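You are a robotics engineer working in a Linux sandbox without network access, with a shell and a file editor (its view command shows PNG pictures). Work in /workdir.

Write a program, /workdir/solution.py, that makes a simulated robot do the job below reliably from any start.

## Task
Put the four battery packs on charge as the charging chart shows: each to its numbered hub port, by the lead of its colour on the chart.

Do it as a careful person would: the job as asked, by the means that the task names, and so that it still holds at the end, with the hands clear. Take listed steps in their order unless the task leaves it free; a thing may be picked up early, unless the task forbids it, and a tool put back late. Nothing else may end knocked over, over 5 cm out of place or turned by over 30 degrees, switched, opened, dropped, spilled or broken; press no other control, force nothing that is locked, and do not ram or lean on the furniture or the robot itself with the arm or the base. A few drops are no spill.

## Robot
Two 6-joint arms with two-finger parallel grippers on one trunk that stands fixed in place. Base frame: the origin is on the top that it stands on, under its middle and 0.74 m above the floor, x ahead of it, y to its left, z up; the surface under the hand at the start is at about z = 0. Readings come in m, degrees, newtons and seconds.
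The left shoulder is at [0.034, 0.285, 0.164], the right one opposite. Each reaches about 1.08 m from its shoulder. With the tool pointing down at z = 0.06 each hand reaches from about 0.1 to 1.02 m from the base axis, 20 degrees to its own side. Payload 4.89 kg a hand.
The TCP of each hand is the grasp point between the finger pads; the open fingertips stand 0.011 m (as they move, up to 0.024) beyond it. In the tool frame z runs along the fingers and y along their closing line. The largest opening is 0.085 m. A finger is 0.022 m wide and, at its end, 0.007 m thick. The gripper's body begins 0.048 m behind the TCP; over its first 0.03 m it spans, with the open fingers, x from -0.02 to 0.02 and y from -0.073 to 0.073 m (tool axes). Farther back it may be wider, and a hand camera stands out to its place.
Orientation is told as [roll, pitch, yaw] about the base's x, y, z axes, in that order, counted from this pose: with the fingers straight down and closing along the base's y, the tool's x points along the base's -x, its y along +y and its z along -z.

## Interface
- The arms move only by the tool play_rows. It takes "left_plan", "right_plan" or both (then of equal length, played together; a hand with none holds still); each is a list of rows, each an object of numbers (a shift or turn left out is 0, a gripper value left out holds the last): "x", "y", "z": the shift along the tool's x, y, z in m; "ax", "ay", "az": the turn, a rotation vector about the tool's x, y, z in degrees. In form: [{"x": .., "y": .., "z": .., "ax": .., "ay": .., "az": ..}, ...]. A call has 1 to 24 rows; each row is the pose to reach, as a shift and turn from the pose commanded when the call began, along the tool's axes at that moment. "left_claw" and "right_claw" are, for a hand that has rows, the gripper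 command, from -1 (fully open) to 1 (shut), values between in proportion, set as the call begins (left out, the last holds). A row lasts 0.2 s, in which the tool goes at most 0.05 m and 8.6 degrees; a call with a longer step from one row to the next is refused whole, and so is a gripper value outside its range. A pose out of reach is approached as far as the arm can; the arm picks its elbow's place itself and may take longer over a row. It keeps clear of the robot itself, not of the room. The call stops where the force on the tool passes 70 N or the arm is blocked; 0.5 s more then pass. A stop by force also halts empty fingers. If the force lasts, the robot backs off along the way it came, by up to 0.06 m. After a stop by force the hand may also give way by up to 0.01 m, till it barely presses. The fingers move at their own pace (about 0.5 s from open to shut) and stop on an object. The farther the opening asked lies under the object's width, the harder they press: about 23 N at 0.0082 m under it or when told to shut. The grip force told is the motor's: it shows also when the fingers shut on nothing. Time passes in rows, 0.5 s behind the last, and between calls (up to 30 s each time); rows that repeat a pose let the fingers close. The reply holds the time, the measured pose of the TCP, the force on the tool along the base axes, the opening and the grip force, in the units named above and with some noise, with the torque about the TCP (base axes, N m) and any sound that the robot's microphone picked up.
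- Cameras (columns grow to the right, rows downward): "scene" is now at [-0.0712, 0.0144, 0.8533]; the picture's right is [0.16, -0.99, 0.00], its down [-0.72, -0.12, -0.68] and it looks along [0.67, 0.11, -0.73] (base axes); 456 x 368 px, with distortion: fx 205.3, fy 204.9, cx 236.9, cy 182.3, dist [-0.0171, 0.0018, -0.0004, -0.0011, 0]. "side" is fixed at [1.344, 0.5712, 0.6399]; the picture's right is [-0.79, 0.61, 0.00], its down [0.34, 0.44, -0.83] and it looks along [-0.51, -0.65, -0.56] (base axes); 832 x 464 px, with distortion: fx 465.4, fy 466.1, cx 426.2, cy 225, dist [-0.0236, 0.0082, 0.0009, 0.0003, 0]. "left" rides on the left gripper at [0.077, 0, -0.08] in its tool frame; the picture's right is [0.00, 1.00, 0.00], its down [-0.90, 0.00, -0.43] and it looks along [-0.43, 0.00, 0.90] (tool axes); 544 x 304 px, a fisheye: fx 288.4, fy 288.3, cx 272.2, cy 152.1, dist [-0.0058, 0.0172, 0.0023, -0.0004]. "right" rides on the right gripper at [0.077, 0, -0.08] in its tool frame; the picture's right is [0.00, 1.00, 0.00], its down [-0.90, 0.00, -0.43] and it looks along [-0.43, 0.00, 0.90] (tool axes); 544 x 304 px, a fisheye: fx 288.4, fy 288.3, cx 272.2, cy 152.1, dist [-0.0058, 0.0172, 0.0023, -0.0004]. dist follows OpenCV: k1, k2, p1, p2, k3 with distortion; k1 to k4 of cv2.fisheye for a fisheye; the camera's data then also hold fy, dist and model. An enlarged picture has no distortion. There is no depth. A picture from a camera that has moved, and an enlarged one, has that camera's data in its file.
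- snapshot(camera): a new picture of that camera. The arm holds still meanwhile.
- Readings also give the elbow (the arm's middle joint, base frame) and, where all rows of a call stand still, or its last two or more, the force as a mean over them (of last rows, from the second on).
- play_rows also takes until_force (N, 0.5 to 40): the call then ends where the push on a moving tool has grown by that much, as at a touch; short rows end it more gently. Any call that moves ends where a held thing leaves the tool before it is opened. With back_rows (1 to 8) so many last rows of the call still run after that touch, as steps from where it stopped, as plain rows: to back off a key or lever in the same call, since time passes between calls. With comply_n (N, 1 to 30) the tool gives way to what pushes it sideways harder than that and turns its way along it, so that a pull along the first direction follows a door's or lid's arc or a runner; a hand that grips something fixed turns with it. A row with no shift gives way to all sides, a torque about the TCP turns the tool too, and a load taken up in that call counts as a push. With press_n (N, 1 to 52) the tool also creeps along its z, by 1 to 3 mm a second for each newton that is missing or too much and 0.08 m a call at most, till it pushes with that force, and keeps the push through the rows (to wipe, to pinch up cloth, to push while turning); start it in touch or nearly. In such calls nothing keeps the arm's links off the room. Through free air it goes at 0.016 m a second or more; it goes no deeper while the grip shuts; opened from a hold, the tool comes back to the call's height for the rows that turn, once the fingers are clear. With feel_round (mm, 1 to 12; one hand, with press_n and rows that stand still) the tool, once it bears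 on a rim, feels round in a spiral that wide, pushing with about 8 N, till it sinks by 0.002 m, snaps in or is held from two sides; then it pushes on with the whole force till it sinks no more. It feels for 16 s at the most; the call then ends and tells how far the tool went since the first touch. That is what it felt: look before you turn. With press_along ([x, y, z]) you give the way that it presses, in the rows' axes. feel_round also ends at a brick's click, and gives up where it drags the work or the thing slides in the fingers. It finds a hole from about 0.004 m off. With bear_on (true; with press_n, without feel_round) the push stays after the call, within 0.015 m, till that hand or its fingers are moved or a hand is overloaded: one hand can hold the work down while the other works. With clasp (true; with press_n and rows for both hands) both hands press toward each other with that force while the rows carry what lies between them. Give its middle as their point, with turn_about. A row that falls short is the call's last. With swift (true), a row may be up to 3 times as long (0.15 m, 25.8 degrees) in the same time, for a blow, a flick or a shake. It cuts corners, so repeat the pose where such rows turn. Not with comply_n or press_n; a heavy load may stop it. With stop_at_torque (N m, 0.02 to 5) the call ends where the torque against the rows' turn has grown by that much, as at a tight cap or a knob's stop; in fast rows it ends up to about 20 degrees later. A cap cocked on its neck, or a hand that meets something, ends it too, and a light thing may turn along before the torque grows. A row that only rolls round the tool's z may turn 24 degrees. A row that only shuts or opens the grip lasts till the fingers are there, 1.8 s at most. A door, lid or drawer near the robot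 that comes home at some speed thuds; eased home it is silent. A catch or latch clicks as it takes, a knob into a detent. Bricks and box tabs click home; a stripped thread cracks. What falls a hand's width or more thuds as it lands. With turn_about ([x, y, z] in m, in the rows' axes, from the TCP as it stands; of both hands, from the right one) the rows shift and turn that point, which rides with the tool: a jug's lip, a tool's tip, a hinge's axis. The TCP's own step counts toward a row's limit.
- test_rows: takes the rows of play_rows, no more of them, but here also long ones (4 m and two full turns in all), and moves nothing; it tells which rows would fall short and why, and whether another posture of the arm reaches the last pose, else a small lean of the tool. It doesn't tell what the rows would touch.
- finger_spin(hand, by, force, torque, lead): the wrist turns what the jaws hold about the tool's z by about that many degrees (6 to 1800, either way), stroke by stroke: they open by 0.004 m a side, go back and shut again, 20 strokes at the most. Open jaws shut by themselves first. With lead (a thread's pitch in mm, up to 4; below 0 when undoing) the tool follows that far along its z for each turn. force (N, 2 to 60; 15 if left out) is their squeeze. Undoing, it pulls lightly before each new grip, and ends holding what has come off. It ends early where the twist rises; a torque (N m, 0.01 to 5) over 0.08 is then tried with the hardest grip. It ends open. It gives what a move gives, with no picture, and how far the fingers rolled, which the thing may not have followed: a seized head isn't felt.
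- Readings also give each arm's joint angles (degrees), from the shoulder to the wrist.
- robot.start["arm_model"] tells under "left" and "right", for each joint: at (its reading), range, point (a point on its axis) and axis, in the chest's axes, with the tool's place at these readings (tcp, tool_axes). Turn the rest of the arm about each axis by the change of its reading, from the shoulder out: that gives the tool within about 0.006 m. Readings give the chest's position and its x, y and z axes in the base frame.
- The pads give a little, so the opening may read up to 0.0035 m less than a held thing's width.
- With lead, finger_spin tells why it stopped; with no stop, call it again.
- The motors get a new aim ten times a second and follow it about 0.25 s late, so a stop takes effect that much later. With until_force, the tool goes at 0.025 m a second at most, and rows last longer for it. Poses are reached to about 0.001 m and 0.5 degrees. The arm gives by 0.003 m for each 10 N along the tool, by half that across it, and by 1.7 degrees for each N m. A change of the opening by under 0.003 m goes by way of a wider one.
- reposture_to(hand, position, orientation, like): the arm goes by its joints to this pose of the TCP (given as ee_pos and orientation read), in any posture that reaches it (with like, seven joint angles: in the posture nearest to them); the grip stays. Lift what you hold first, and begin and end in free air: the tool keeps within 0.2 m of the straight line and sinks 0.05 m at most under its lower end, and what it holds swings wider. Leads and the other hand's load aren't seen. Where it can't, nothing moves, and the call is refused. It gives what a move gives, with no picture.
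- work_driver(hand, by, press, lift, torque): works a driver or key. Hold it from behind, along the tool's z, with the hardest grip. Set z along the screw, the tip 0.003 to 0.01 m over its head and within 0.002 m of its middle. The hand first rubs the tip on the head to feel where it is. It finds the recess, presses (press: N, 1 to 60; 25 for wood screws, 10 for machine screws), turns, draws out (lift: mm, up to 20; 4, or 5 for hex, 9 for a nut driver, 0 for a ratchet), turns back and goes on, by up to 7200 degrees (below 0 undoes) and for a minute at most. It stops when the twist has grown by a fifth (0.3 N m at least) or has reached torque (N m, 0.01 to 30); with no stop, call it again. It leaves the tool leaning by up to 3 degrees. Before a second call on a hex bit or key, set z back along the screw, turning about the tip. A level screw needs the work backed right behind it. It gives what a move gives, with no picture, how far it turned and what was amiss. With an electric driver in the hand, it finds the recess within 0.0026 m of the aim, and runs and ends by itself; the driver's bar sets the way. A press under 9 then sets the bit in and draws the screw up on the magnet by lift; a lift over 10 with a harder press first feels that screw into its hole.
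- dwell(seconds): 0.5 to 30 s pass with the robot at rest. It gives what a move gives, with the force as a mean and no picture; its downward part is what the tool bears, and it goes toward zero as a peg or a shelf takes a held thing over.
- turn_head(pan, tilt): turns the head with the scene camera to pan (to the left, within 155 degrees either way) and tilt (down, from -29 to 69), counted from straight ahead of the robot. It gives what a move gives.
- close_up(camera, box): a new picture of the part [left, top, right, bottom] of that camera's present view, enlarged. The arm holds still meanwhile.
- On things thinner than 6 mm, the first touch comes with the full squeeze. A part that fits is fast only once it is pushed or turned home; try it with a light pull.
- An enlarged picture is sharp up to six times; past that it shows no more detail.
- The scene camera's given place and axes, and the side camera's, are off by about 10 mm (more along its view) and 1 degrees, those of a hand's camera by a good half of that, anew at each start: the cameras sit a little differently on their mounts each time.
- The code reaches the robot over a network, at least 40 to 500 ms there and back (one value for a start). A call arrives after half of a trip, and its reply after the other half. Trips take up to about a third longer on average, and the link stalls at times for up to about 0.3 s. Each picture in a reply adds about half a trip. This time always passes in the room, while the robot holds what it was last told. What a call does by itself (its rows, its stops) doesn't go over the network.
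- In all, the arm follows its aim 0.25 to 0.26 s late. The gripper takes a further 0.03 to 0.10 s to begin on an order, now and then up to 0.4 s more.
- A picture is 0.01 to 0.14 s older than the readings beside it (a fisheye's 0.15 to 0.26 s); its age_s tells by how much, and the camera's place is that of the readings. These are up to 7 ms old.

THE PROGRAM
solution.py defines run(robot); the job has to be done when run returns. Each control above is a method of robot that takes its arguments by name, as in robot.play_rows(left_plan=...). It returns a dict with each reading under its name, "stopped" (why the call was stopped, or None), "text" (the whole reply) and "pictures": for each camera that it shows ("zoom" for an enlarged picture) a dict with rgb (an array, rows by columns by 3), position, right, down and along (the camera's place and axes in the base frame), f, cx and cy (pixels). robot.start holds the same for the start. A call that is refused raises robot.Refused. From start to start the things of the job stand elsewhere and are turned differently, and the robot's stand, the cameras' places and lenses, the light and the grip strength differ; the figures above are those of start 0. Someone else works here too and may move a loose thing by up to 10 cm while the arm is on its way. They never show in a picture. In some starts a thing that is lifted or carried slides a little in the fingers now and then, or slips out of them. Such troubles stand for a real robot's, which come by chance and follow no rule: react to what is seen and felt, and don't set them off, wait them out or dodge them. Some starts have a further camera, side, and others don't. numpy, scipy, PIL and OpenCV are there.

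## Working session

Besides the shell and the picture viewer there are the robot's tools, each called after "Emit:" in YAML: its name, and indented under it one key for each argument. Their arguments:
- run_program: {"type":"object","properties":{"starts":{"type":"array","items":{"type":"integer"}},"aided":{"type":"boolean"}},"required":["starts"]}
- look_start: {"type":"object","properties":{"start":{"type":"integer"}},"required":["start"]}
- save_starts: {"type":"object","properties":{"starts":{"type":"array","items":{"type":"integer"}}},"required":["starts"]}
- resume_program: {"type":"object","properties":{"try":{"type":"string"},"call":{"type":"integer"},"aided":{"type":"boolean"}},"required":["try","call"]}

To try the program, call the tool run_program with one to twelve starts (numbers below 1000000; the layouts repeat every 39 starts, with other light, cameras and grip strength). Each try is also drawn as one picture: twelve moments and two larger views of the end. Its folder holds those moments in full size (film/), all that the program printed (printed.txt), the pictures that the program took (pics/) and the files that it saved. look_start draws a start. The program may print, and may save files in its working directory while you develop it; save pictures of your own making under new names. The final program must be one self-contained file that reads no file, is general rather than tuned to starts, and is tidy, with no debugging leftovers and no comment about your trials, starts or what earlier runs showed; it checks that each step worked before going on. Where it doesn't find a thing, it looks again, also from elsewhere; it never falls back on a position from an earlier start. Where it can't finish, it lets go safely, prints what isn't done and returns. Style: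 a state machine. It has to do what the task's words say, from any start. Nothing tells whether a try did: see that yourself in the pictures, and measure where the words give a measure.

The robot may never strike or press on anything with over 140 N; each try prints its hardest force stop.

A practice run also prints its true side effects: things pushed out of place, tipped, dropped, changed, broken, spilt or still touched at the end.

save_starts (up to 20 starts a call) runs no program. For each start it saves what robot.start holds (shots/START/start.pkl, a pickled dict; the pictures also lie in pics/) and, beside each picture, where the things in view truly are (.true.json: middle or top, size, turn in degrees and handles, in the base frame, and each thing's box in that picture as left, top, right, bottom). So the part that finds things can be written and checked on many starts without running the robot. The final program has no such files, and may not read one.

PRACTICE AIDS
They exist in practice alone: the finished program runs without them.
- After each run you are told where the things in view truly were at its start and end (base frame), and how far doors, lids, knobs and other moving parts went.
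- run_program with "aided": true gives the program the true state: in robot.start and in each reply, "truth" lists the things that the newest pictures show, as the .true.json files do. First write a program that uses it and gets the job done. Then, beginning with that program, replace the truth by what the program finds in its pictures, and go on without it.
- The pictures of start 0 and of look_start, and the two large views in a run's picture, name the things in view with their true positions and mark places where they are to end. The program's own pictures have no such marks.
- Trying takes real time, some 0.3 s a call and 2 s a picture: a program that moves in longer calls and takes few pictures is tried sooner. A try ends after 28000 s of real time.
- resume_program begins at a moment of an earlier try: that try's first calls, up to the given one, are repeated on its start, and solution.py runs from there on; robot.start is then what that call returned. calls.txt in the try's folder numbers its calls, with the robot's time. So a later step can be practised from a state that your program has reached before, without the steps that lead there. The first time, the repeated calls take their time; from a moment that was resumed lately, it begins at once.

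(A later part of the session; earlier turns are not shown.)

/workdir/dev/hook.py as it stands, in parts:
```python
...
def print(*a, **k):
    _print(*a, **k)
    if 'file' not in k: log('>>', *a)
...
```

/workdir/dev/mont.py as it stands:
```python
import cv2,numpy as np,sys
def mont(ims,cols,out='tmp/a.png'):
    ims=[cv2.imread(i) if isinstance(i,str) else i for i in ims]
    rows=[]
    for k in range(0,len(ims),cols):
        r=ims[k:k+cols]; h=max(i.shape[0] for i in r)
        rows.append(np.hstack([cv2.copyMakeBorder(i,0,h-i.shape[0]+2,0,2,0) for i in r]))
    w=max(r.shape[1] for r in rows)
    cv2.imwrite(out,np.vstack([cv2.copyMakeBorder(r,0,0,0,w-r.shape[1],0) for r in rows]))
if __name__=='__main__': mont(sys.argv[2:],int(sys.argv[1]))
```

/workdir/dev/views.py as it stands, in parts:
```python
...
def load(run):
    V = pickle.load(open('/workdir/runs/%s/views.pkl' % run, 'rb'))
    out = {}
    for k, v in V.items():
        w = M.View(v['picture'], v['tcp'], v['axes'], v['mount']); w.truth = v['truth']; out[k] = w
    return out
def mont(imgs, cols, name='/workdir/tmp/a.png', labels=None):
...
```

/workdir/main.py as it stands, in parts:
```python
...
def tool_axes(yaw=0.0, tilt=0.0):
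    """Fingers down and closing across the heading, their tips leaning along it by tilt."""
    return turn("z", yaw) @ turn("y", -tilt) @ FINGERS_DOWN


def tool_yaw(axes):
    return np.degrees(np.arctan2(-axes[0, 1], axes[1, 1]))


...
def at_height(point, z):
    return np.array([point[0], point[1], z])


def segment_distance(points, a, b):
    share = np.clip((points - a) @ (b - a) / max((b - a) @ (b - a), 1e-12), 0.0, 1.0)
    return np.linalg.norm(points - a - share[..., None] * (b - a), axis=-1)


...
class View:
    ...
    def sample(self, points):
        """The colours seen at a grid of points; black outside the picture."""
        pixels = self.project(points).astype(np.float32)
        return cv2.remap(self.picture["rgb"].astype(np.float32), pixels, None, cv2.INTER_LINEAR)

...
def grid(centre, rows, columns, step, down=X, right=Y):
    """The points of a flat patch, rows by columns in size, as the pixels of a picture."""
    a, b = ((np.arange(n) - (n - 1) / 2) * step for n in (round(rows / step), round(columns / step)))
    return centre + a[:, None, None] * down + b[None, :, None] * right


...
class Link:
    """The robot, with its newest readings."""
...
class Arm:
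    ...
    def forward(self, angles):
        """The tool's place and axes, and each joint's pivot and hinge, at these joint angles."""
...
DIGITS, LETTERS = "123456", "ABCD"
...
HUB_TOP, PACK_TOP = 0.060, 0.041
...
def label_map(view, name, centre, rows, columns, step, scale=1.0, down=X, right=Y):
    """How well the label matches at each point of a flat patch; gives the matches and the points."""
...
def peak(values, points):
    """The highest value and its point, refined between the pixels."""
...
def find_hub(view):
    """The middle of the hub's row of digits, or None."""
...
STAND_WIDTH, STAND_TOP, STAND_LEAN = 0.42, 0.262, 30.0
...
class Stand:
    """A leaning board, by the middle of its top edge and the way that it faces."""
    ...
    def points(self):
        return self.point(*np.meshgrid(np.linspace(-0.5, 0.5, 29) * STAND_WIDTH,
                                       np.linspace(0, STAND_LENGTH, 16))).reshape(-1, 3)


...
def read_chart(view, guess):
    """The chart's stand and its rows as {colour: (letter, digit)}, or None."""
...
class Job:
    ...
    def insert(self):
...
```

View /workdir/tmp/a.png

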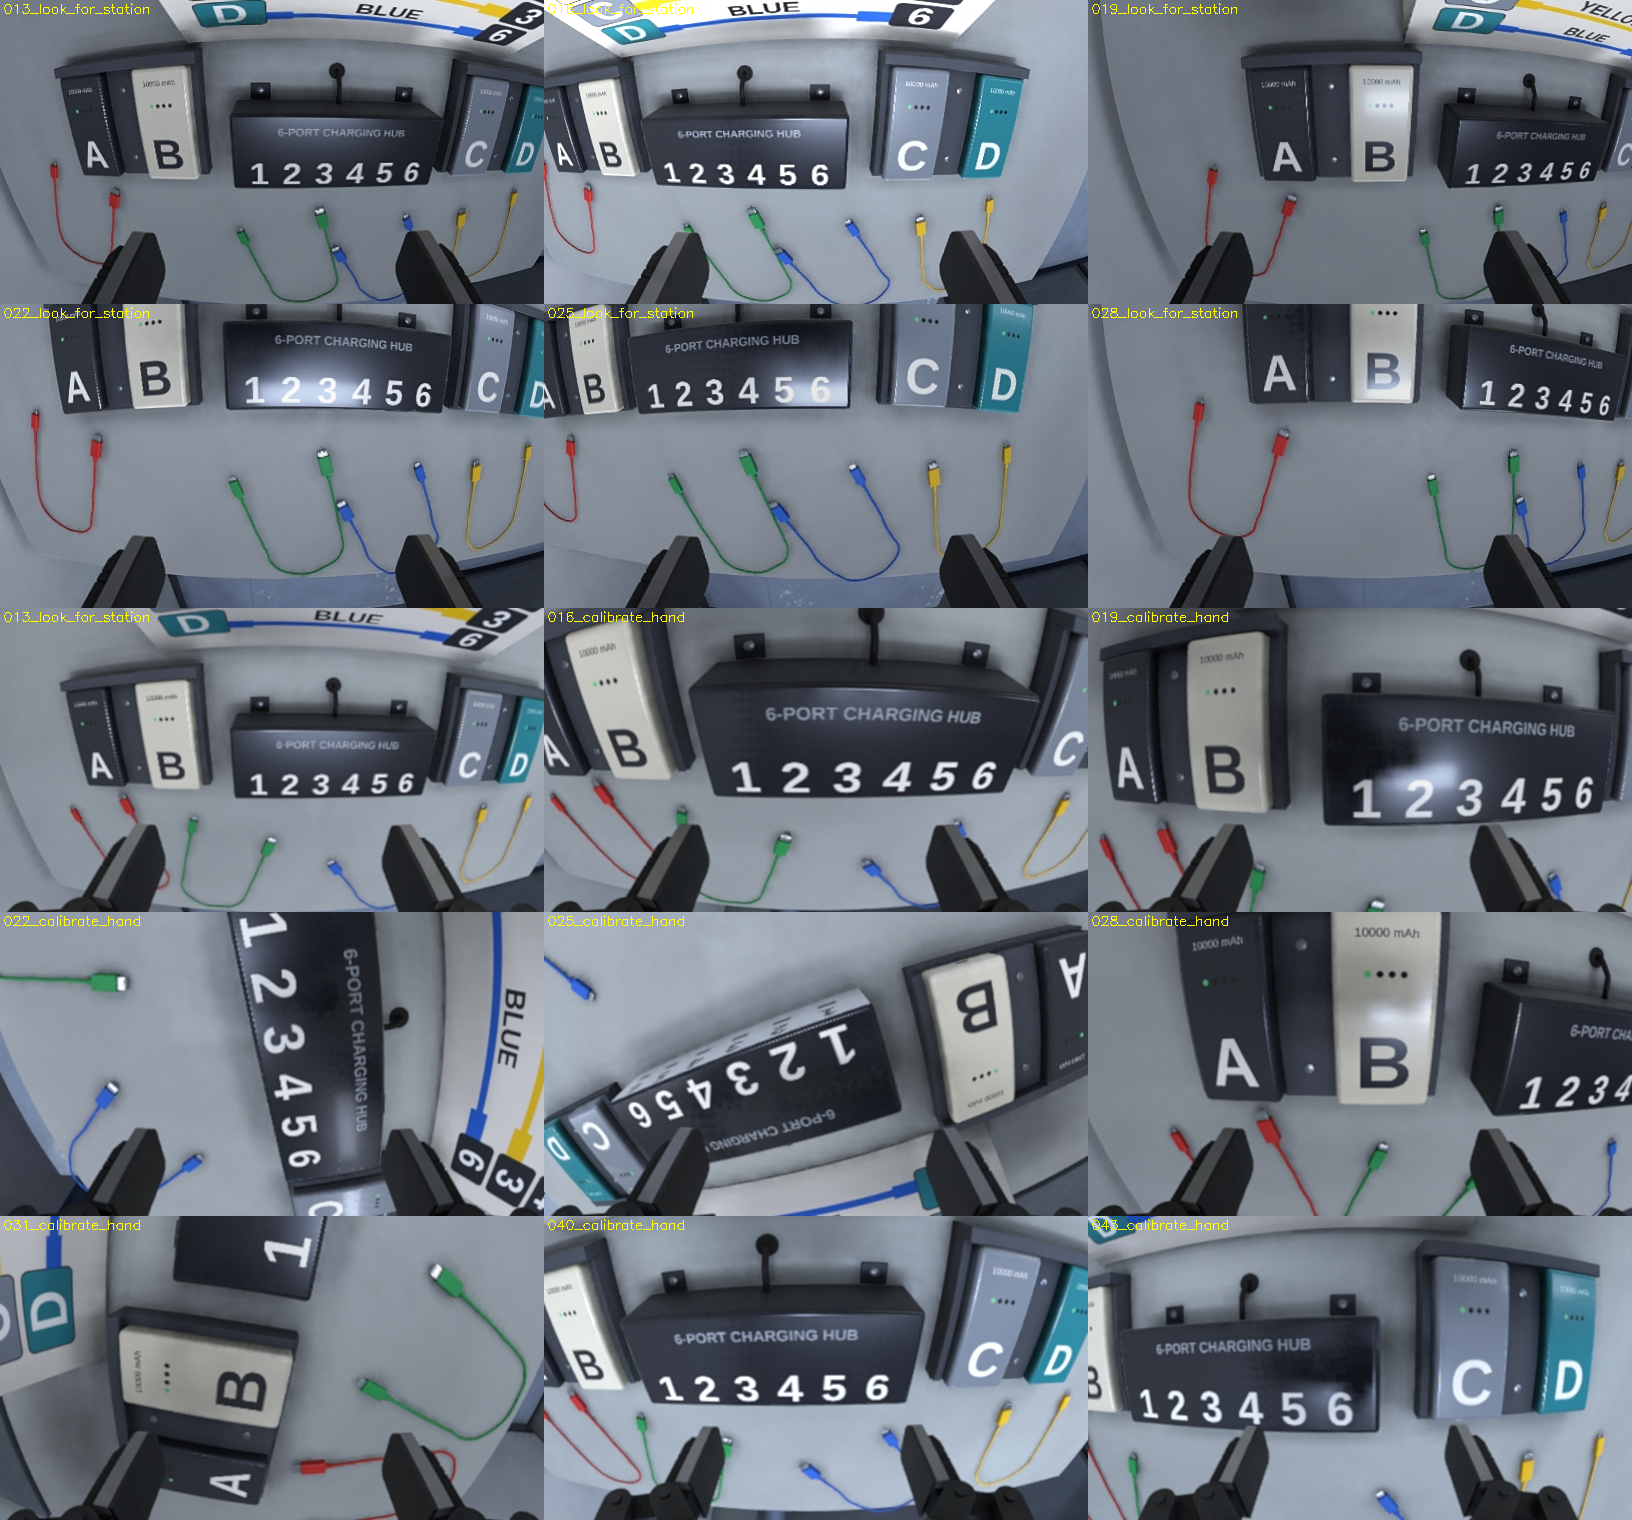

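```bash
cd /workdir && python3 - <<'E'
import sys; sys.path.insert(0,'/workdir/dev')
from views import *
from main import *
np.set_printoptions(precision=3, suppress=True)
for run in ('012_start38','012_start22'):
    V=load(run)
    for k in [k for k in V if 'station' in k][:6]:
        v=V[k]; hub=find_hub(v)
        print(run,k,v.picture['f'],hub, {n:(round(float(m),2),p[:2]) for n in LETTERS for m,p in [peak(*label_map(v,n,at_height(hub,PACK_TOP),0.12,1.0,0.001))]} if hub is not None else None)
V=load('012_start22')
hub=np.array([.71,-.05,.06])
L={'A':np.array([.6955,-.36,.041]),'B':np.array([.6955,-.25,.041]),'C':np.array([.6955,.15,.041]),'D':np.array([.6955,.26,.041])}
for k in [k for k in V if 'calib' in k]:
    v=V[k]; print(k, {n:round(float(peak(*label_map(v,n,p,.044,.044,.0005))[0]),2) for n,p in L.items()}, v.mount)
E
grep -n "calibrate_hand" -A1 runs/012_start22/log.txt; for s in 4 8 9 12 13 14 19 24 32 37; do echo $s $(grep -c leant runs/012_start$s/log.txt); grep -A1 "make_room" runs/012_start$s/log.txt | grep Stand | head -3; done
```

```text
012_start38 013_look_for_station 288.4 None None
012_start38 016_look_for_station 288.4 None None
012_start38 019_look_for_station 288.4 None None
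012_start38 022_look_for_station 288.4 None None
012_start38 025_look_for_station 288.4 None None
012_start38 028_look_for_station 288.4 None None
012_start22 013_look_for_station 288.4 [ 0.713 -0.046  0.06 ] {'A': (0.94, array([ 0.697, -0.367])), 'B': (0.93, array([ 0.697, -0.253])), 'C': (0.91, array([0.697, 0.167])), 'D': (0.87, array([0.697, 0.284]))}
016_calibrate_hand {'A': 0.89, 'B': 0.91, 'C': 0.84, 'D': 0.16} [0. 0. 0. 0. 0. 0.]
019_calibrate_hand {'A': 0.95, 'B': 0.88, 'C': 0.26, 'D': 0.0} [0. 0. 0. 0. 0. 0.]
022_calibrate_hand {'A': 0.0, 'B': 0.0, 'C': 0.51, 'D': 0.0} [0. 0. 0. 0. 0. 0.]
025_calibrate_hand {'A': 0.91, 'B': 0.85, 'C': 0.9, 'D': 0.85} [0. 0. 0. 0. 0. 0.]
028_calibrate_hand {'A': 0.94, 'B': 0.83, 'C': 0.0, 'D': 0.0} [0. 0. 0. 0. 0. 0.]
031_calibrate_hand {'A': 0.93, 'B': 0.87, 'C': 0.0, 'D': 0.0} [0. 0. 0. 0. 0. 0.]
040_calibrate_hand {'A': 0.14, 'B': 0.96, 'C': 0.93, 'D': 0.92} [0. 0. 0. 0. 0. 0.]
043_calibrate_hand {'A': 0.0, 'B': 0.47, 'C': 0.91, 'D': 0.92} [0. 0. 0. 0. 0. 0.]
046_calibrate_hand {'A': 0.0, 'B': 0.69, 'C': 0.0, 'D': 0.0} [0. 0. 0. 0. 0. 0.]
049_calibrate_hand {'A': 0.45, 'B': 0.92, 'C': 0.95, 'D': 0.96} [0. 0. 0. 0. 0. 0.]
052_calibrate_hand {'A': 0.0, 'B': 0.0, 'C': 0.92, 'D': 0.92} [0. 0. 0. 0. 0. 0.]
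055_calibrate_hand {'A': 0.0, 'B': 0.0, 'C': 0.92, 'D': 0.92} [0. 0. 0. 0. 0. 0.]
4:[13 t=18] calibrate_hand right
5-       [ 0.71   -0.0499  0.06  ] 0.009147002329071561 [ 0.001  -0.0004  0.0147  0.0019 -0.0103 -0.0012] [0. 0. 0. 0. 0. 0.]
--
8:[37 t=57] calibrate_hand left
9-       [ 0.71   -0.0501  0.06  ] -0.09027859518775644 [ 0.001  -0.0004  0.0147  0.0019 -0.0103 -0.0012] [ 0.0019 -0.0035 -0.0136 -0.0007  0.0052  0.0103]
4 17
       Stand(top=array([0.2772, 0.085 , 0.262 ]), yaw=np.float64(180.0))
       Stand(top=array([ 0.282 , -0.0754,  0.262 ]), yaw=np.float64(179.0))
       Stand(top=array([0.278 , 0.0858, 0.262 ]), yaw=np.float64(179.5))
8 0
       Stand(top=array([0.2771, 0.0828, 0.262 ]), yaw=np.float64(179.5))
       Stand(top=array([ 0.2783, -0.0885,  0.262 ]), yaw=np.float64(179.0))
9 12
       Stand(top=array([0.2768, 0.0867, 0.262 ]), yaw=np.float64(180.0))
       Stand(top=array([ 0.2818, -0.0864,  0.262 ]), yaw=np.float64(179.0))
       Stand(top=array([0.278 , 0.0864, 0.262 ]), yaw=np.float64(179.5))
12 0
       Stand(top=array([0.2723, 0.0767, 0.262 ]), yaw=np.float64(183.0))
       Stand(top=array([ 0.2742, -0.0957,  0.262 ]), yaw=np.float64(184.0))
13 0
       Stand(top=array([0.2761, 0.087 , 0.262 ]), yaw=np.float64(179.5))
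       Stand(top=array([ 0.2745, -0.084 ,  0.262 ]), yaw=np.float64(179.5))
14 0
       Stand(top=array([0.2775, 0.0865, 0.262 ]), yaw=np.float64(179.5))
       Stand(top=array([ 0.2774, -0.0852,  0.262 ]), yaw=np.float64(179.0))
19 4
       Stand(top=array([0.2747, 0.084 , 0.262 ]), yaw=np.float64(180.0))
       Stand(top=array([ 0.2682, -0.0905,  0.262 ]), yaw=np.float64(182.0))
24 24
       Stand(top=array([0.2773, 0.0846, 0.262 ]), yaw=np.float64(180.0))
       Stand(top=array([ 0.2756, -0.0845,  0.262 ]), yaw=np.float64(183.0))
       Stand(top=array([0.2751, 0.0855, 0.262 ]), yaw=np.float64(183.5))
32 17
       Stand(top=array([0.2748, 0.0747, 0.262 ]), yaw=np.float64(184.0))
       Stand(top=array([ 0.2723, -0.0845,  0.262 ]), yaw=np.float64(183.5))
37 0
       Stand(top=array([0.2763, 0.0834, 0.262 ]), yaw=np.float64(180.0))
       Stand(top=array([ 0.2775, -0.0886,  0.262 ]), yaw=np.float64(180.0))
```

```bash
cd /workdir && for s in 9 19 24 32; do echo "== $s"; grep -B7 -m2 -E "leant|blocked" runs/012_start$s/log.txt | cut -c1-250 | head -14; done; ls shots | head -50 | tr '\n' ' '
```

```text
== 9
      large blue plug [ 0.7948 -0.0865  0.0045] yaw -28.7 m0.91 true [ 0.7947 -0.0874  0.005 ] yaw -29 tilt 90 z [0.0, 0.009] Grip(point=array([ 0.8624, -0.1256,  0.002 ]), yaw=np.float64(-31.066696278714915), tilt=10, width=0.004, direct=False)
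[116 t=161] grasp right
      push 122 [ -0.  -0. -20.] 3 from [ 0.8594 -0.1236  0.0421] went [  0.9  -0.6 -16.3] F [-0.7 -1.1  0.4] True gap 0.0139
      gap 0.0024 37.9 offset [-0.0756 -0.0015 -0.022 ]
       true [ 0.7957 -0.0874  0.005 ] yaw -29 tilt 90 z [0.0, 0.009] tcp [ 0.8603 -0.1243  0.0265] F [-0.5 -0.6  2.1]
[125 t=171] shift right
[128 t=176] lay_down right
      ! 129 play_rows None ['the right upper arm leant on something, up to 13 N']
      ! 130 play_rows stopped in row 10 (right hand): the force on the tool changed by as much as was asked; the commanded pose now lies on the row's line, as far along as the tool got ['the right upper arm leant on something, up to 35 N']
== 19
       [ 0.7101 -0.0499  0.06  ] -0.061800840098470707 [ 0.0006 -0.0021 -0.0007 -0.0039 -0.0004  0.0006] [ 0.0013  0.0003 -0.0113 -0.0136  0.0001 -0.0087]
[57 t=90] make_room right
       Stand(top=array([0.2747, 0.084 , 0.262 ]), yaw=np.float64(180.0))
[77 t=122] overview right
      loose ['gL 0.877 -0.053 -0 m0.91', 'gS 0.878 -0.177 -1 m0.84', 'rL 0.858 -0.298 -11 m0.91', 'rS 0.834 -0.420 -10 m0.89', 'yL 0.918 0.224 31 m0.88', 'bL 0.787 -0.063 -33 m0.91', 'bS 0.854 0.041 -34 m0.89'] seated []
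[84 t=129] choose right
[84 t=129] inspect right
      ! 85 play_rows None ['the right upper arm leant on something, up to 28 N']
      ! 86 dwell None ['the right upper arm leant on something, up to 22 N']
== 24
      push 106 [-19.5      0.0424  -0.    ] 16 from [ 0.7629 -0.1046  0.0498] went [-14.7  -0.1  -0.4] F [ 3.3  0.4 -0.9] False gap 0.0159
[106 t=153] release right
      push 108 [ 0.  0. 25.] 6 from [ 0.7482 -0.1047  0.0494] went [-0.8  0.3 25.8] F [-0.8 -0.6  0.6] False gap 0.0238
[109 t=156] overview right
      loose ['gS 0.860 -0.237 20 m0.88', 'rS 0.890 -0.407 -34 m0.85', 'rL 0.960 -0.304 -35 m0.84', 'yL 0.886 0.089 20 m0.89', 'yS 0.844 0.201 23 m0.85', 'bL 0.883 0.039 32 m0.90', 'bS 0.783 0.131 35 m0.89'] seated ['gL']
[116 t=164] choose right
[116 t=164] inspect right
      ! 117 play_rows stopped in row 9 (right hand): the arm was blocked (upper arm on something outside); the commanded pose is now the measured one ['the right upper arm leant on something, up to 70 N']
>> inspect: stopped in row 9 (right hand): the arm was blocked (upper arm on something outside); the commanded pose is now the measured one
== 32
      push 290 [ 0.  0. 25.] 6 from [ 0.7421 -0.3002  0.0493] went [-0.3 -0.9 26.1] F [-1.2  0.8 -0.1] False gap 0.021
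[291 t=367] overview right
      loose ['gS 0.888 -0.239 38 m0.85', 'yL 0.933 0.128 15 m0.85', 'bS 0.867 0.086 -26 m0.86'] seated ['bL', 'gL', 'rL', 'rS']
[298 t=374] choose right
[298 t=374] inspect right
      small green plug [ 0.887  -0.2384  0.0045] yaw 38.7 m0.89 true [ 0.8876 -0.2383  0.004 ] yaw 39 tilt 90 z [0.0, 0.009] Grip(point=array([ 0.9461, -0.187 ,  0.002 ]), yaw=np.float64(44.77532501105648), tilt=10, width=0.004, direct=False)
[301 t=380] grasp right
      ! 303 play_rows None ['the right upper arm leant on something, up to 15 N']
      ! 304 play_rows stopped in row 3 (right hand): the arm was blocked (upper arm on something outside); the commanded pose is now the measured one ['the right upper arm leant on something, up to 71 N']
0 1 10 11 12 13 14 15 16 17 18 19 2 20 21 22 23 24 25 26 27 28 29 3 30 31 32 33 34 35 36 37 38 4 5 6 7 8 9 
```

```bash
cd /workdir && cat > dev/lean.py <<'E'
import sys, pickle; sys.path.insert(0,'/workdir/dev')
from views import *
from main import *
np.set_printoptions(precision=3, suppress=True)
class R:
    def __init__(s, n): s.start = pickle.load(open('/workdir/shots/%d/start.pkl' % n, 'rb'))
def parts(arm, tcp, axes):
    angles = arm.rest.copy()
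    angles[-1] += arm.side * np.radians(tool_yaw(axes) - tool_yaw(arm.rest_axes))
    for _ in range(100):
        place, rotation, pivots, hinges = arm.forward(angles)
        error = np.r_[tcp - place, 0.3 * Rotation.from_matrix(axes @ rotation.T).as_rotvec()]
        if np.linalg.norm(error) < 3e-4: break
        J = np.vstack([np.cross(hinges, place - pivots).T, 0.3 * hinges.T])
        step = J.T @ np.linalg.solve(J @ J.T + 1e-4 * np.eye(6), error)
        angles = np.clip(angles + step * min(1.0, 0.3 / np.abs(step).max()), *arm.limits.T)
    shoulder, elbow, wrist = pivots[1:4]
    upper_end = elbow + hinges[1] * ((shoulder - elbow) @ hinges[1])
    return np.degrees(angles), shoulder, upper_end, elbow, wrist, np.linalg.norm(error)
if __name__ == '__main__':
  for s, tcp, yaw, tilt, cy, cx in [(4, (.9352,-.1834,.041), 34, 10, -.086, .47), (4, (.9307,-.188,.0264), 31, 10, -.086, .47), (19, (.867,-.053,.115), 0, 0, -.039,.47), (24, (.873,.039,.115),0,0,-.05,.461), (32,(.943,-.19,.05),45,10,-.1,.461)]:
    arm = Arm(Link(R(s)), 'right')
    V = load('012_start%d' % s); rd = None
    for k in V:
        if 'read_plan' in k: rd = rd or read_chart(V[k], Stand(np.array([.41, -.05 if s != 32 else -.1, STAND_TOP]), 0.0))
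    a, sh, ue, el, wr, err = parts(arm, np.array(tcp), tool_axes(yaw, tilt))
    print(s, 'j', a, 'sh', sh, 'ue', ue, 'el', el, 'wr', wr, 'err %.4f' % err)
    print('   chart', rd[0], [t for n, t in V[k].truth.items() if 'chart' in n or 'leaflet' in n])
    for name, st in (('chart', rd[0]), ('leaflet', Stand(np.array([.277, .085, .262]), 180.))):
        P = st.points(); print('   ', name, [round(float(segment_distance(P, a_, b_).min()), 3) for a_, b_ in ((sh, ue), (ue, el), (el, wr))], P[np.argmin(segment_distance(P, sh, ue))])
E
python3 dev/lean.py
```

```text
4 j [  5.329  62.629  41.459 112.889  85.221 -28.301] sh [ 0.047 -0.282  0.164] ue [ 0.423 -0.247  0.359] el [ 0.435 -0.378  0.359] wr [ 0.814 -0.343  0.264] err 0.0000
   chart Stand(top=array([ 0.415, -0.086,  0.262]), yaw=np.float64(1.3775373047518433)) [{'name': 'charging chart', 'centre': [0.47, -0.086, 0.133], 'size': [0.42, 0.193, 0.265], 'yaw': 91.0, 'tilt': 0, 'foot_top_z': [0.0, 0.265]}, {'name': 'leaflet', 'centre': [0.179, -0.049, 0.133], 'size': [0.42, 0.193, 0.265], 'yaw': -90.0, 'tilt': 0, 'foot_top_z': [0.0, 0.265]}]
    chart [0.085, 0.097, 0.127] [ 0.419 -0.25   0.262]
    leaflet [0.138, 0.214, 0.314] [ 0.277 -0.125  0.262]
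4 j [  5.18   62.236  44.516 115.777  85.663 -25.475] sh [ 0.048 -0.282  0.164] ue [ 0.422 -0.248  0.362] el [ 0.434 -0.379  0.362] wr [ 0.808 -0.345  0.249] err 0.0000
   chart Stand(top=array([ 0.415, -0.086,  0.262]), yaw=np.float64(1.3775373047518433)) [{'name': 'charging chart', 'centre': [0.47, -0.086, 0.133], 'size': [0.42, 0.193, 0.265], 'yaw': 91.0, 'tilt': 0, 'foot_top_z': [0.0, 0.265]}, {'name': 'leaflet', 'centre': [0.179, -0.049, 0.133], 'size': [0.42, 0.193, 0.265], 'yaw': -90.0, 'tilt': 0, 'foot_top_z': [0.0, 0.265]}]
    chart [0.087, 0.1, 0.129] [ 0.419 -0.25   0.262]
    leaflet [0.139, 0.215, 0.315] [ 0.277 -0.125  0.262]
19 j [15.759 64.704 23.644 88.362 89.998 15.758] sh [ 0.022 -0.287  0.164] ue [ 0.392 -0.183  0.346] el [ 0.428 -0.309  0.346] wr [ 0.805 -0.202  0.357] err 0.0003
   chart Stand(top=array([ 0.415, -0.034,  0.262]), yaw=np.float64(-1.883336537911735)) [{'name': 'charging chart', 'centre': [0.47, -0.039, 0.133], 'size': [0.42, 0.193, 0.265], 'yaw': 89.0, 'tilt': 0, 'foot_top_z': [0.0, 0.265]}, {'name': 'leaflet', 'centre': [0.178, -0.049, 0.133], 'size': [0.42, 0.193, 0.265], 'yaw': -91.0, 'tilt': 0, 'foot_top_z': [0.0, 0.265]}]
    chart [0.083, 0.084, 0.108] [ 0.41  -0.183  0.262]
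    leaflet [0.094, 0.154, 0.252] [ 0.277 -0.125  0.262]
24 j [21.098 86.088  2.    63.59  89.865 21.134] sh [ 0.01  -0.291  0.164] ue [ 0.406 -0.138  0.193] el [ 0.453 -0.261  0.193] wr [ 0.819 -0.12   0.206] err 0.2436
   chart Stand(top=array([ 0.414, -0.025,  0.262]), yaw=np.float64(-1.0763368876586918)) [{'name': 'charging chart', 'centre': [0.476, -0.033, 0.133], 'size': [0.42, 0.193, 0.265], 'yaw': 89.0, 'tilt': 0, 'foot_top_z': [0.0, 0.265]}, {'name': 'leaflet', 'centre': [0.18, -0.043, 0.133], 'size': [0.42, 0.193, 0.265], 'yaw': -90.0, 'tilt': 0, 'foot_top_z': [0.0, 0.265]}]
    chart [0.04, 0.007, 0.025] [ 0.442 -0.145  0.21 ]
    leaflet [0.074, 0.147, 0.233] [ 0.237 -0.125  0.192]
32 j [  4.415  64.032  37.007 108.684  83.512 -40.152] sh [ 0.049 -0.282  0.164] ue [ 0.43  -0.253  0.35 ] el [ 0.44  -0.384  0.35 ] wr [ 0.824 -0.354  0.275] err 0.0002
   chart Stand(top=array([ 0.406, -0.097,  0.262]), yaw=np.float64(-0.012182130266526422)) [{'name': 'charging chart', 'centre': [0.465, -0.1, 0.133], 'size': [0.42, 0.193, 0.265], 'yaw': 90.0, 'tilt': 0, 'foot_top_z': [0.0, 0.265]}, {'name': 'leaflet', 'centre': [0.179, -0.085, 0.133], 'size': [0.42, 0.193, 0.265], 'yaw': -90.0, 'tilt': 0, 'foot_top_z': [0.0, 0.265]}]
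    chart [0.069, 0.091, 0.122] [ 0.406 -0.262  0.262]
    leaflet [0.14, 0.218, 0.318] [ 0.277 -0.125  0.262]
```

```bash
cd /workdir && cat > solution.py <<'E'
def run(robot):
    print(robot.start['text'][:900])
    for c in ('scene', 'side', 'left'):
        try: robot.snapshot(camera=c)
        except robot.Refused as e: print(e)
    robot.turn_head(pan=-20, tilt=50)
    robot.close_up(camera='scene', box=[150, 100, 330, 280])
E
ls shots/4/pics shots/19/pics shots/32/pics shots/9/pics shots/24/pics | grep -E "side.png|:"
```

```text
shots/19/pics:
000_side.png
shots/24/pics:
000_side.png
shots/32/pics:
000_side.png
shots/4/pics:
000_side.png
shots/9/pics:
000_side.png
```

Emit:
resume_program:
  try: "012_start19"
  call: 86

```text
start 19: the program ran to its end; ended at 135 s after 5 calls; force stops 0; side effects: sb leaflet was pushed out of place; cs chart is still touched; picture: runs/013_start19/film.png
truly, at the start (base frame, m): green lead middle [1.001, -0.115, 0.002]; large green plug middle [0.877, -0.052, 0.005], turned 90.0 degrees; small green plug middle [0.878, -0.176, 0.004], turned 90.0 degrees; red lead middle [0.968, -0.382, 0.002]; large red plug middle [0.858, -0.297, 0.005], turned 79.0 degrees; small red plug middle [0.835, -0.419, 0.004], turned 79.0 degrees; yellow lead middle [0.992, 0.342, 0.002]; large yellow plug middle [0.919, 0.225, 0.005], turned 121.0 degrees; small yellow plug middle [0.855, 0.331, 0.004], turned 121.0 degrees; blue lead middle [0.924, -0.078, 0.002]; large blue plug middle [0.787, -0.062, 0.005], turned 57.0 degrees; small blue plug middle [0.855, 0.042, 0.004], turned 57.0 degrees; battery pack middle [0.66, -0.25, 0.028], turned 90.0 degrees; battery pack middle [0.66, 0.15, 0.028], turned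 90.0 degrees; battery pack middle [0.66, 0.26, 0.028], turned 90.0 degrees; battery pack middle [0.66, -0.36, 0.028], turned 90.0 degrees
truly, at the end (base frame, m): green lead middle [1.001, -0.115, 0.002]; large green plug middle [0.877, -0.052, 0.005], turned 90.0 degrees; small green plug middle [0.878, -0.176, 0.004], turned 90.0 degrees; red lead middle [0.968, -0.382, 0.002]; large red plug middle [0.858, -0.297, 0.005], turned 79.0 degrees; small red plug middle [0.835, -0.419, 0.004], turned 79.0 degrees; yellow lead middle [0.992, 0.342, 0.002]; large yellow plug middle [0.919, 0.225, 0.005], turned 121.0 degrees; small yellow plug middle [0.855, 0.331, 0.004], turned 121.0 degrees; blue lead middle [0.924, -0.078, 0.002]; large blue plug middle [0.787, -0.062, 0.005], turned 57.0 degrees; small blue plug middle [0.855, 0.042, 0.004], turned 57.0 degrees; battery pack middle [0.66, -0.25, 0.028], turned 90.0 degrees; battery pack middle [0.66, 0.15, 0.028], turned 90.0 degrees; battery pack middle [0.66, -0.36, 0.028], turned 90.0 degrees; battery pack middle [0.66, 0.26, 0.028], turned 90.0 degrees
truly, parts that move: brown snack box left side turns from 90 (shut) to 0 (open) degrees: 0 at the start, 0 to 0 on the way, 0 at the end
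time_s: 132.7
left_ee_pos: [0.5614, 0.2696, 0.3995]
left_orientation: [0.0, 0.1, 0.1]
left_wrist_force: [-0.5, 0.3, -0.4]
left_mean force: [0.11, -0.19, -0.18]
left_ft_torque: [0.0, 0.04, 0.03]
left_finger_gap: 0.0854
left_finger_force: 0.0
left_joint angles: [1.9, 2.5, 0.0, 79.7, 82.0, 90.0, 2.0]
left_elbow: [0.0767, 0.4118, 0.5908]
right_ee_pos: [0.867, -0.0517, 0.1172]
right_orientation: [0.0, -0.1, 0.0]
right_wrist_force: [0.9, 0.0, 0.0]
right_mean force: [0.26, -0.15, -0.13]
right_ft_torque: [0.04, -0.02, -0.03]
right_finger_gap: 0.085
right_finger_force: 0.2
right_joint angles: [15.8, 64.9, 0.0, 22.9, 87.9, 90.0, 15.8]
right_elbow: [0.4293, -0.3104, 0.3421]
the right upper arm leant on something, up to 22 N
chest position: [-0.0001, 0.0, 0.164]
chest axes: [[1.0, 0.0, 0.0003], [0.0, 1.0, -0.0002], [-0.0003, 0.0002, 1.0]]
head pan, tilt: [-7.1, 37.5]
```

```bash
cd /workdir && ls runs/013_start19/pics/*.png && python3 dev/mont.py 2 runs/013_start19/pics/*side*.png runs/013_start19/pics/*zoom*.png runs/013_start19/pics/*left*.png runs/013_start19/pics/*scene*.png
```

```text
runs/013_start19/pics/109_scene.png
runs/013_start19/pics/110_side.png
runs/013_start19/pics/111_left.png
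runs/013_start19/pics/113_zoom.png
```

View /workdir/tmp/a.png

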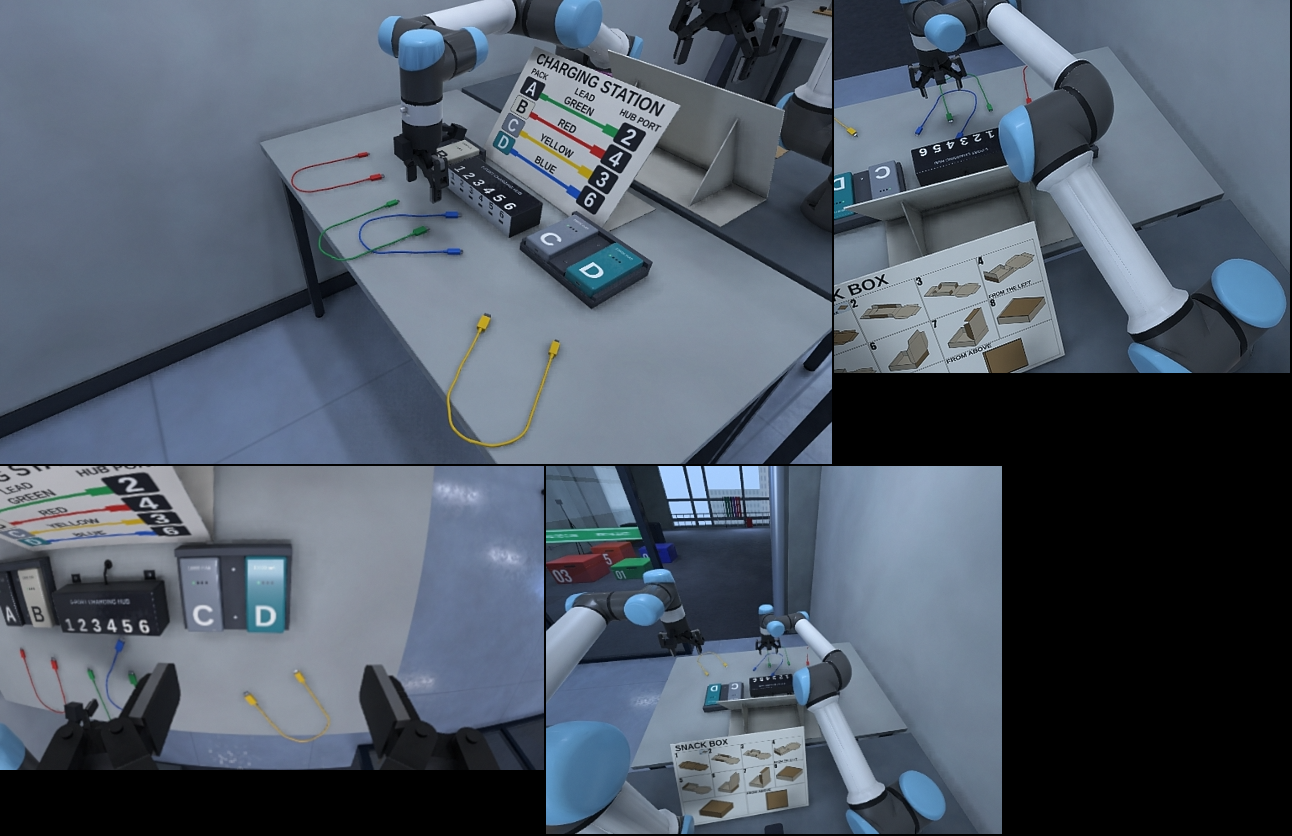

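```bash
cd /workdir; python3 - <<'E'
import sys; sys.path.insert(0,'/workdir/dev')
from views import *
from main import *
ims=[];lab=[]
for s in (8,12,13,14,19,32,37,4):
    V=load('012_start%d'%s); ks=[k for k in V if 'overview' in k][-1:]
    for k in ks:
        v=V[k]; ims.append(v.sample(grid(np.array([.86,v.tcp[1],.0045]),.34,.8,.001))); lab.append('%d %s'%(s,k))
mont(ims,2,labels=lab)
E
```

```text
(no output)
```

View /workdir/tmp/a.png

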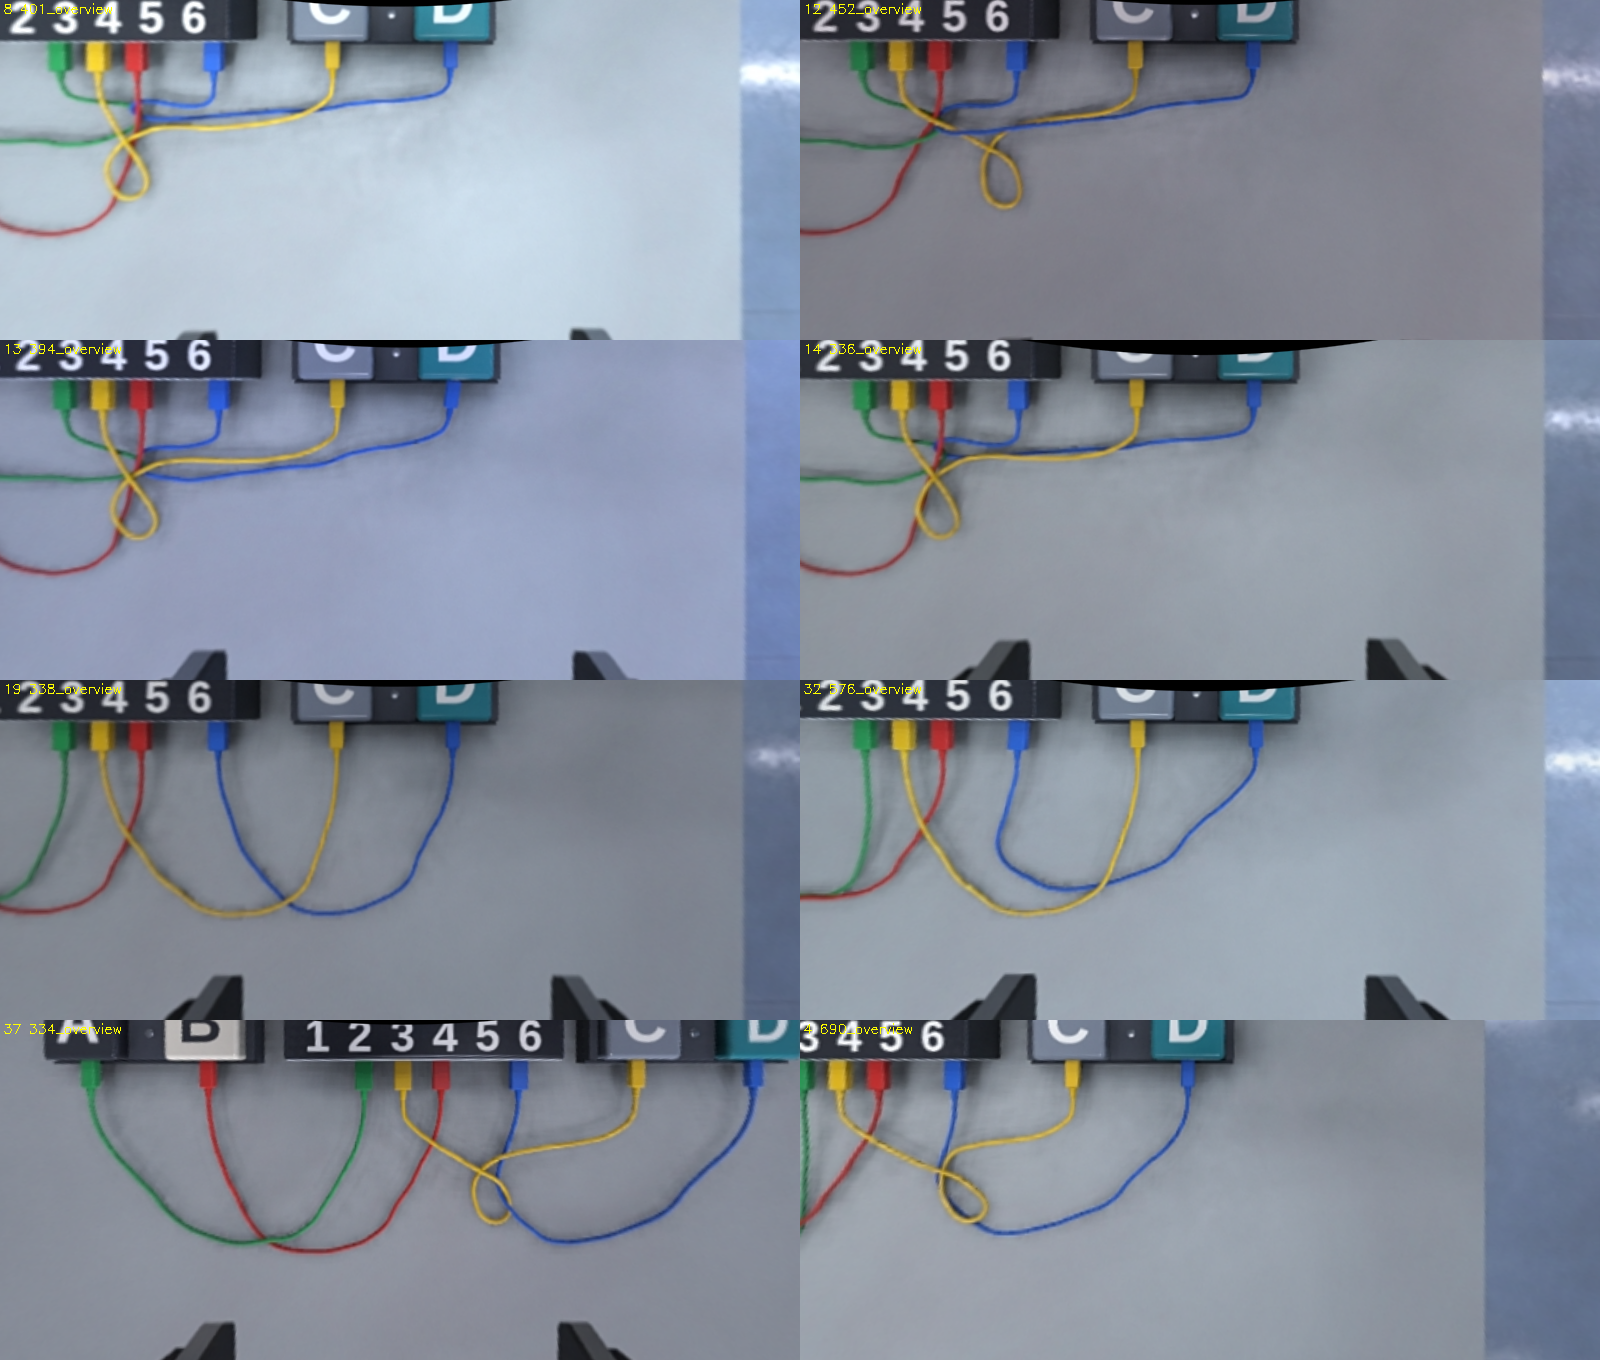

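```bash
cd /workdir && cat dev/truths.py | head -40; python3 - <<'E'
import sys, pickle, json, glob; sys.path.insert(0,'/workdir/dev')
from views import *
from main import *
ims=[];lab=[]
for s in range(39):
    st=pickle.load(open('shots/%d/start.pkl'%s,'rb'))
    p=st['pictures'].get('side')
    if p is None: print(s,'no side'); continue
    P=grid(np.array([.88,-.04,.003]),.34,1.0,.002)
    d=P-np.array(p['position']); x,y,z=[d@np.array(p[k]) for k in('right','down','along')]
    x/=z;y/=z;r2=x*x+y*y;k=p.get('dist',[0,0]);f=1+k[0]*r2+k[1]*r2*r2
    ims.append(cv2.remap(p['rgb'],np.float32(x*f*p['f']+p['cx']),np.float32(y*f*p.get('fy',p['f'])+p['cy']),cv2.INTER_CUBIC)); lab.append(s)
mont(ims,4,labels=lab); print(len(ims))
E
```

```text
import pickle,json,glob,numpy as np
def things(s):
    th={}
    for f in glob.glob(f'shots/{s}/pics/*.true.json'):
        for t in json.load(open(f))['things']:
            th[(t['name'],tuple(t['centre']))]=t
    return list(th.values())
if __name__=='__main__':
    for s in range(39):
        T=things(s); d=pickle.load(open(f'shots/{s}/start.pkl','rb'))
        packs=sorted(t['centre'][1] for t in T if t['name']=='battery pack')
        o=f"{s:2d} packs {packs} "
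        for c in ('red','green','blue','yellow'):
            for z in ('large','small'):
                t=[t for t in T if t['name']==f'{z} {c} plug']
                o+=f"{c[0]}{z[0].upper()}"+("(%.2f,%5.2f,%3d) "%(*t[0]['centre'][:2],t[0]['yaw']-90) if t else '(--) ')
        print(o)
39
```

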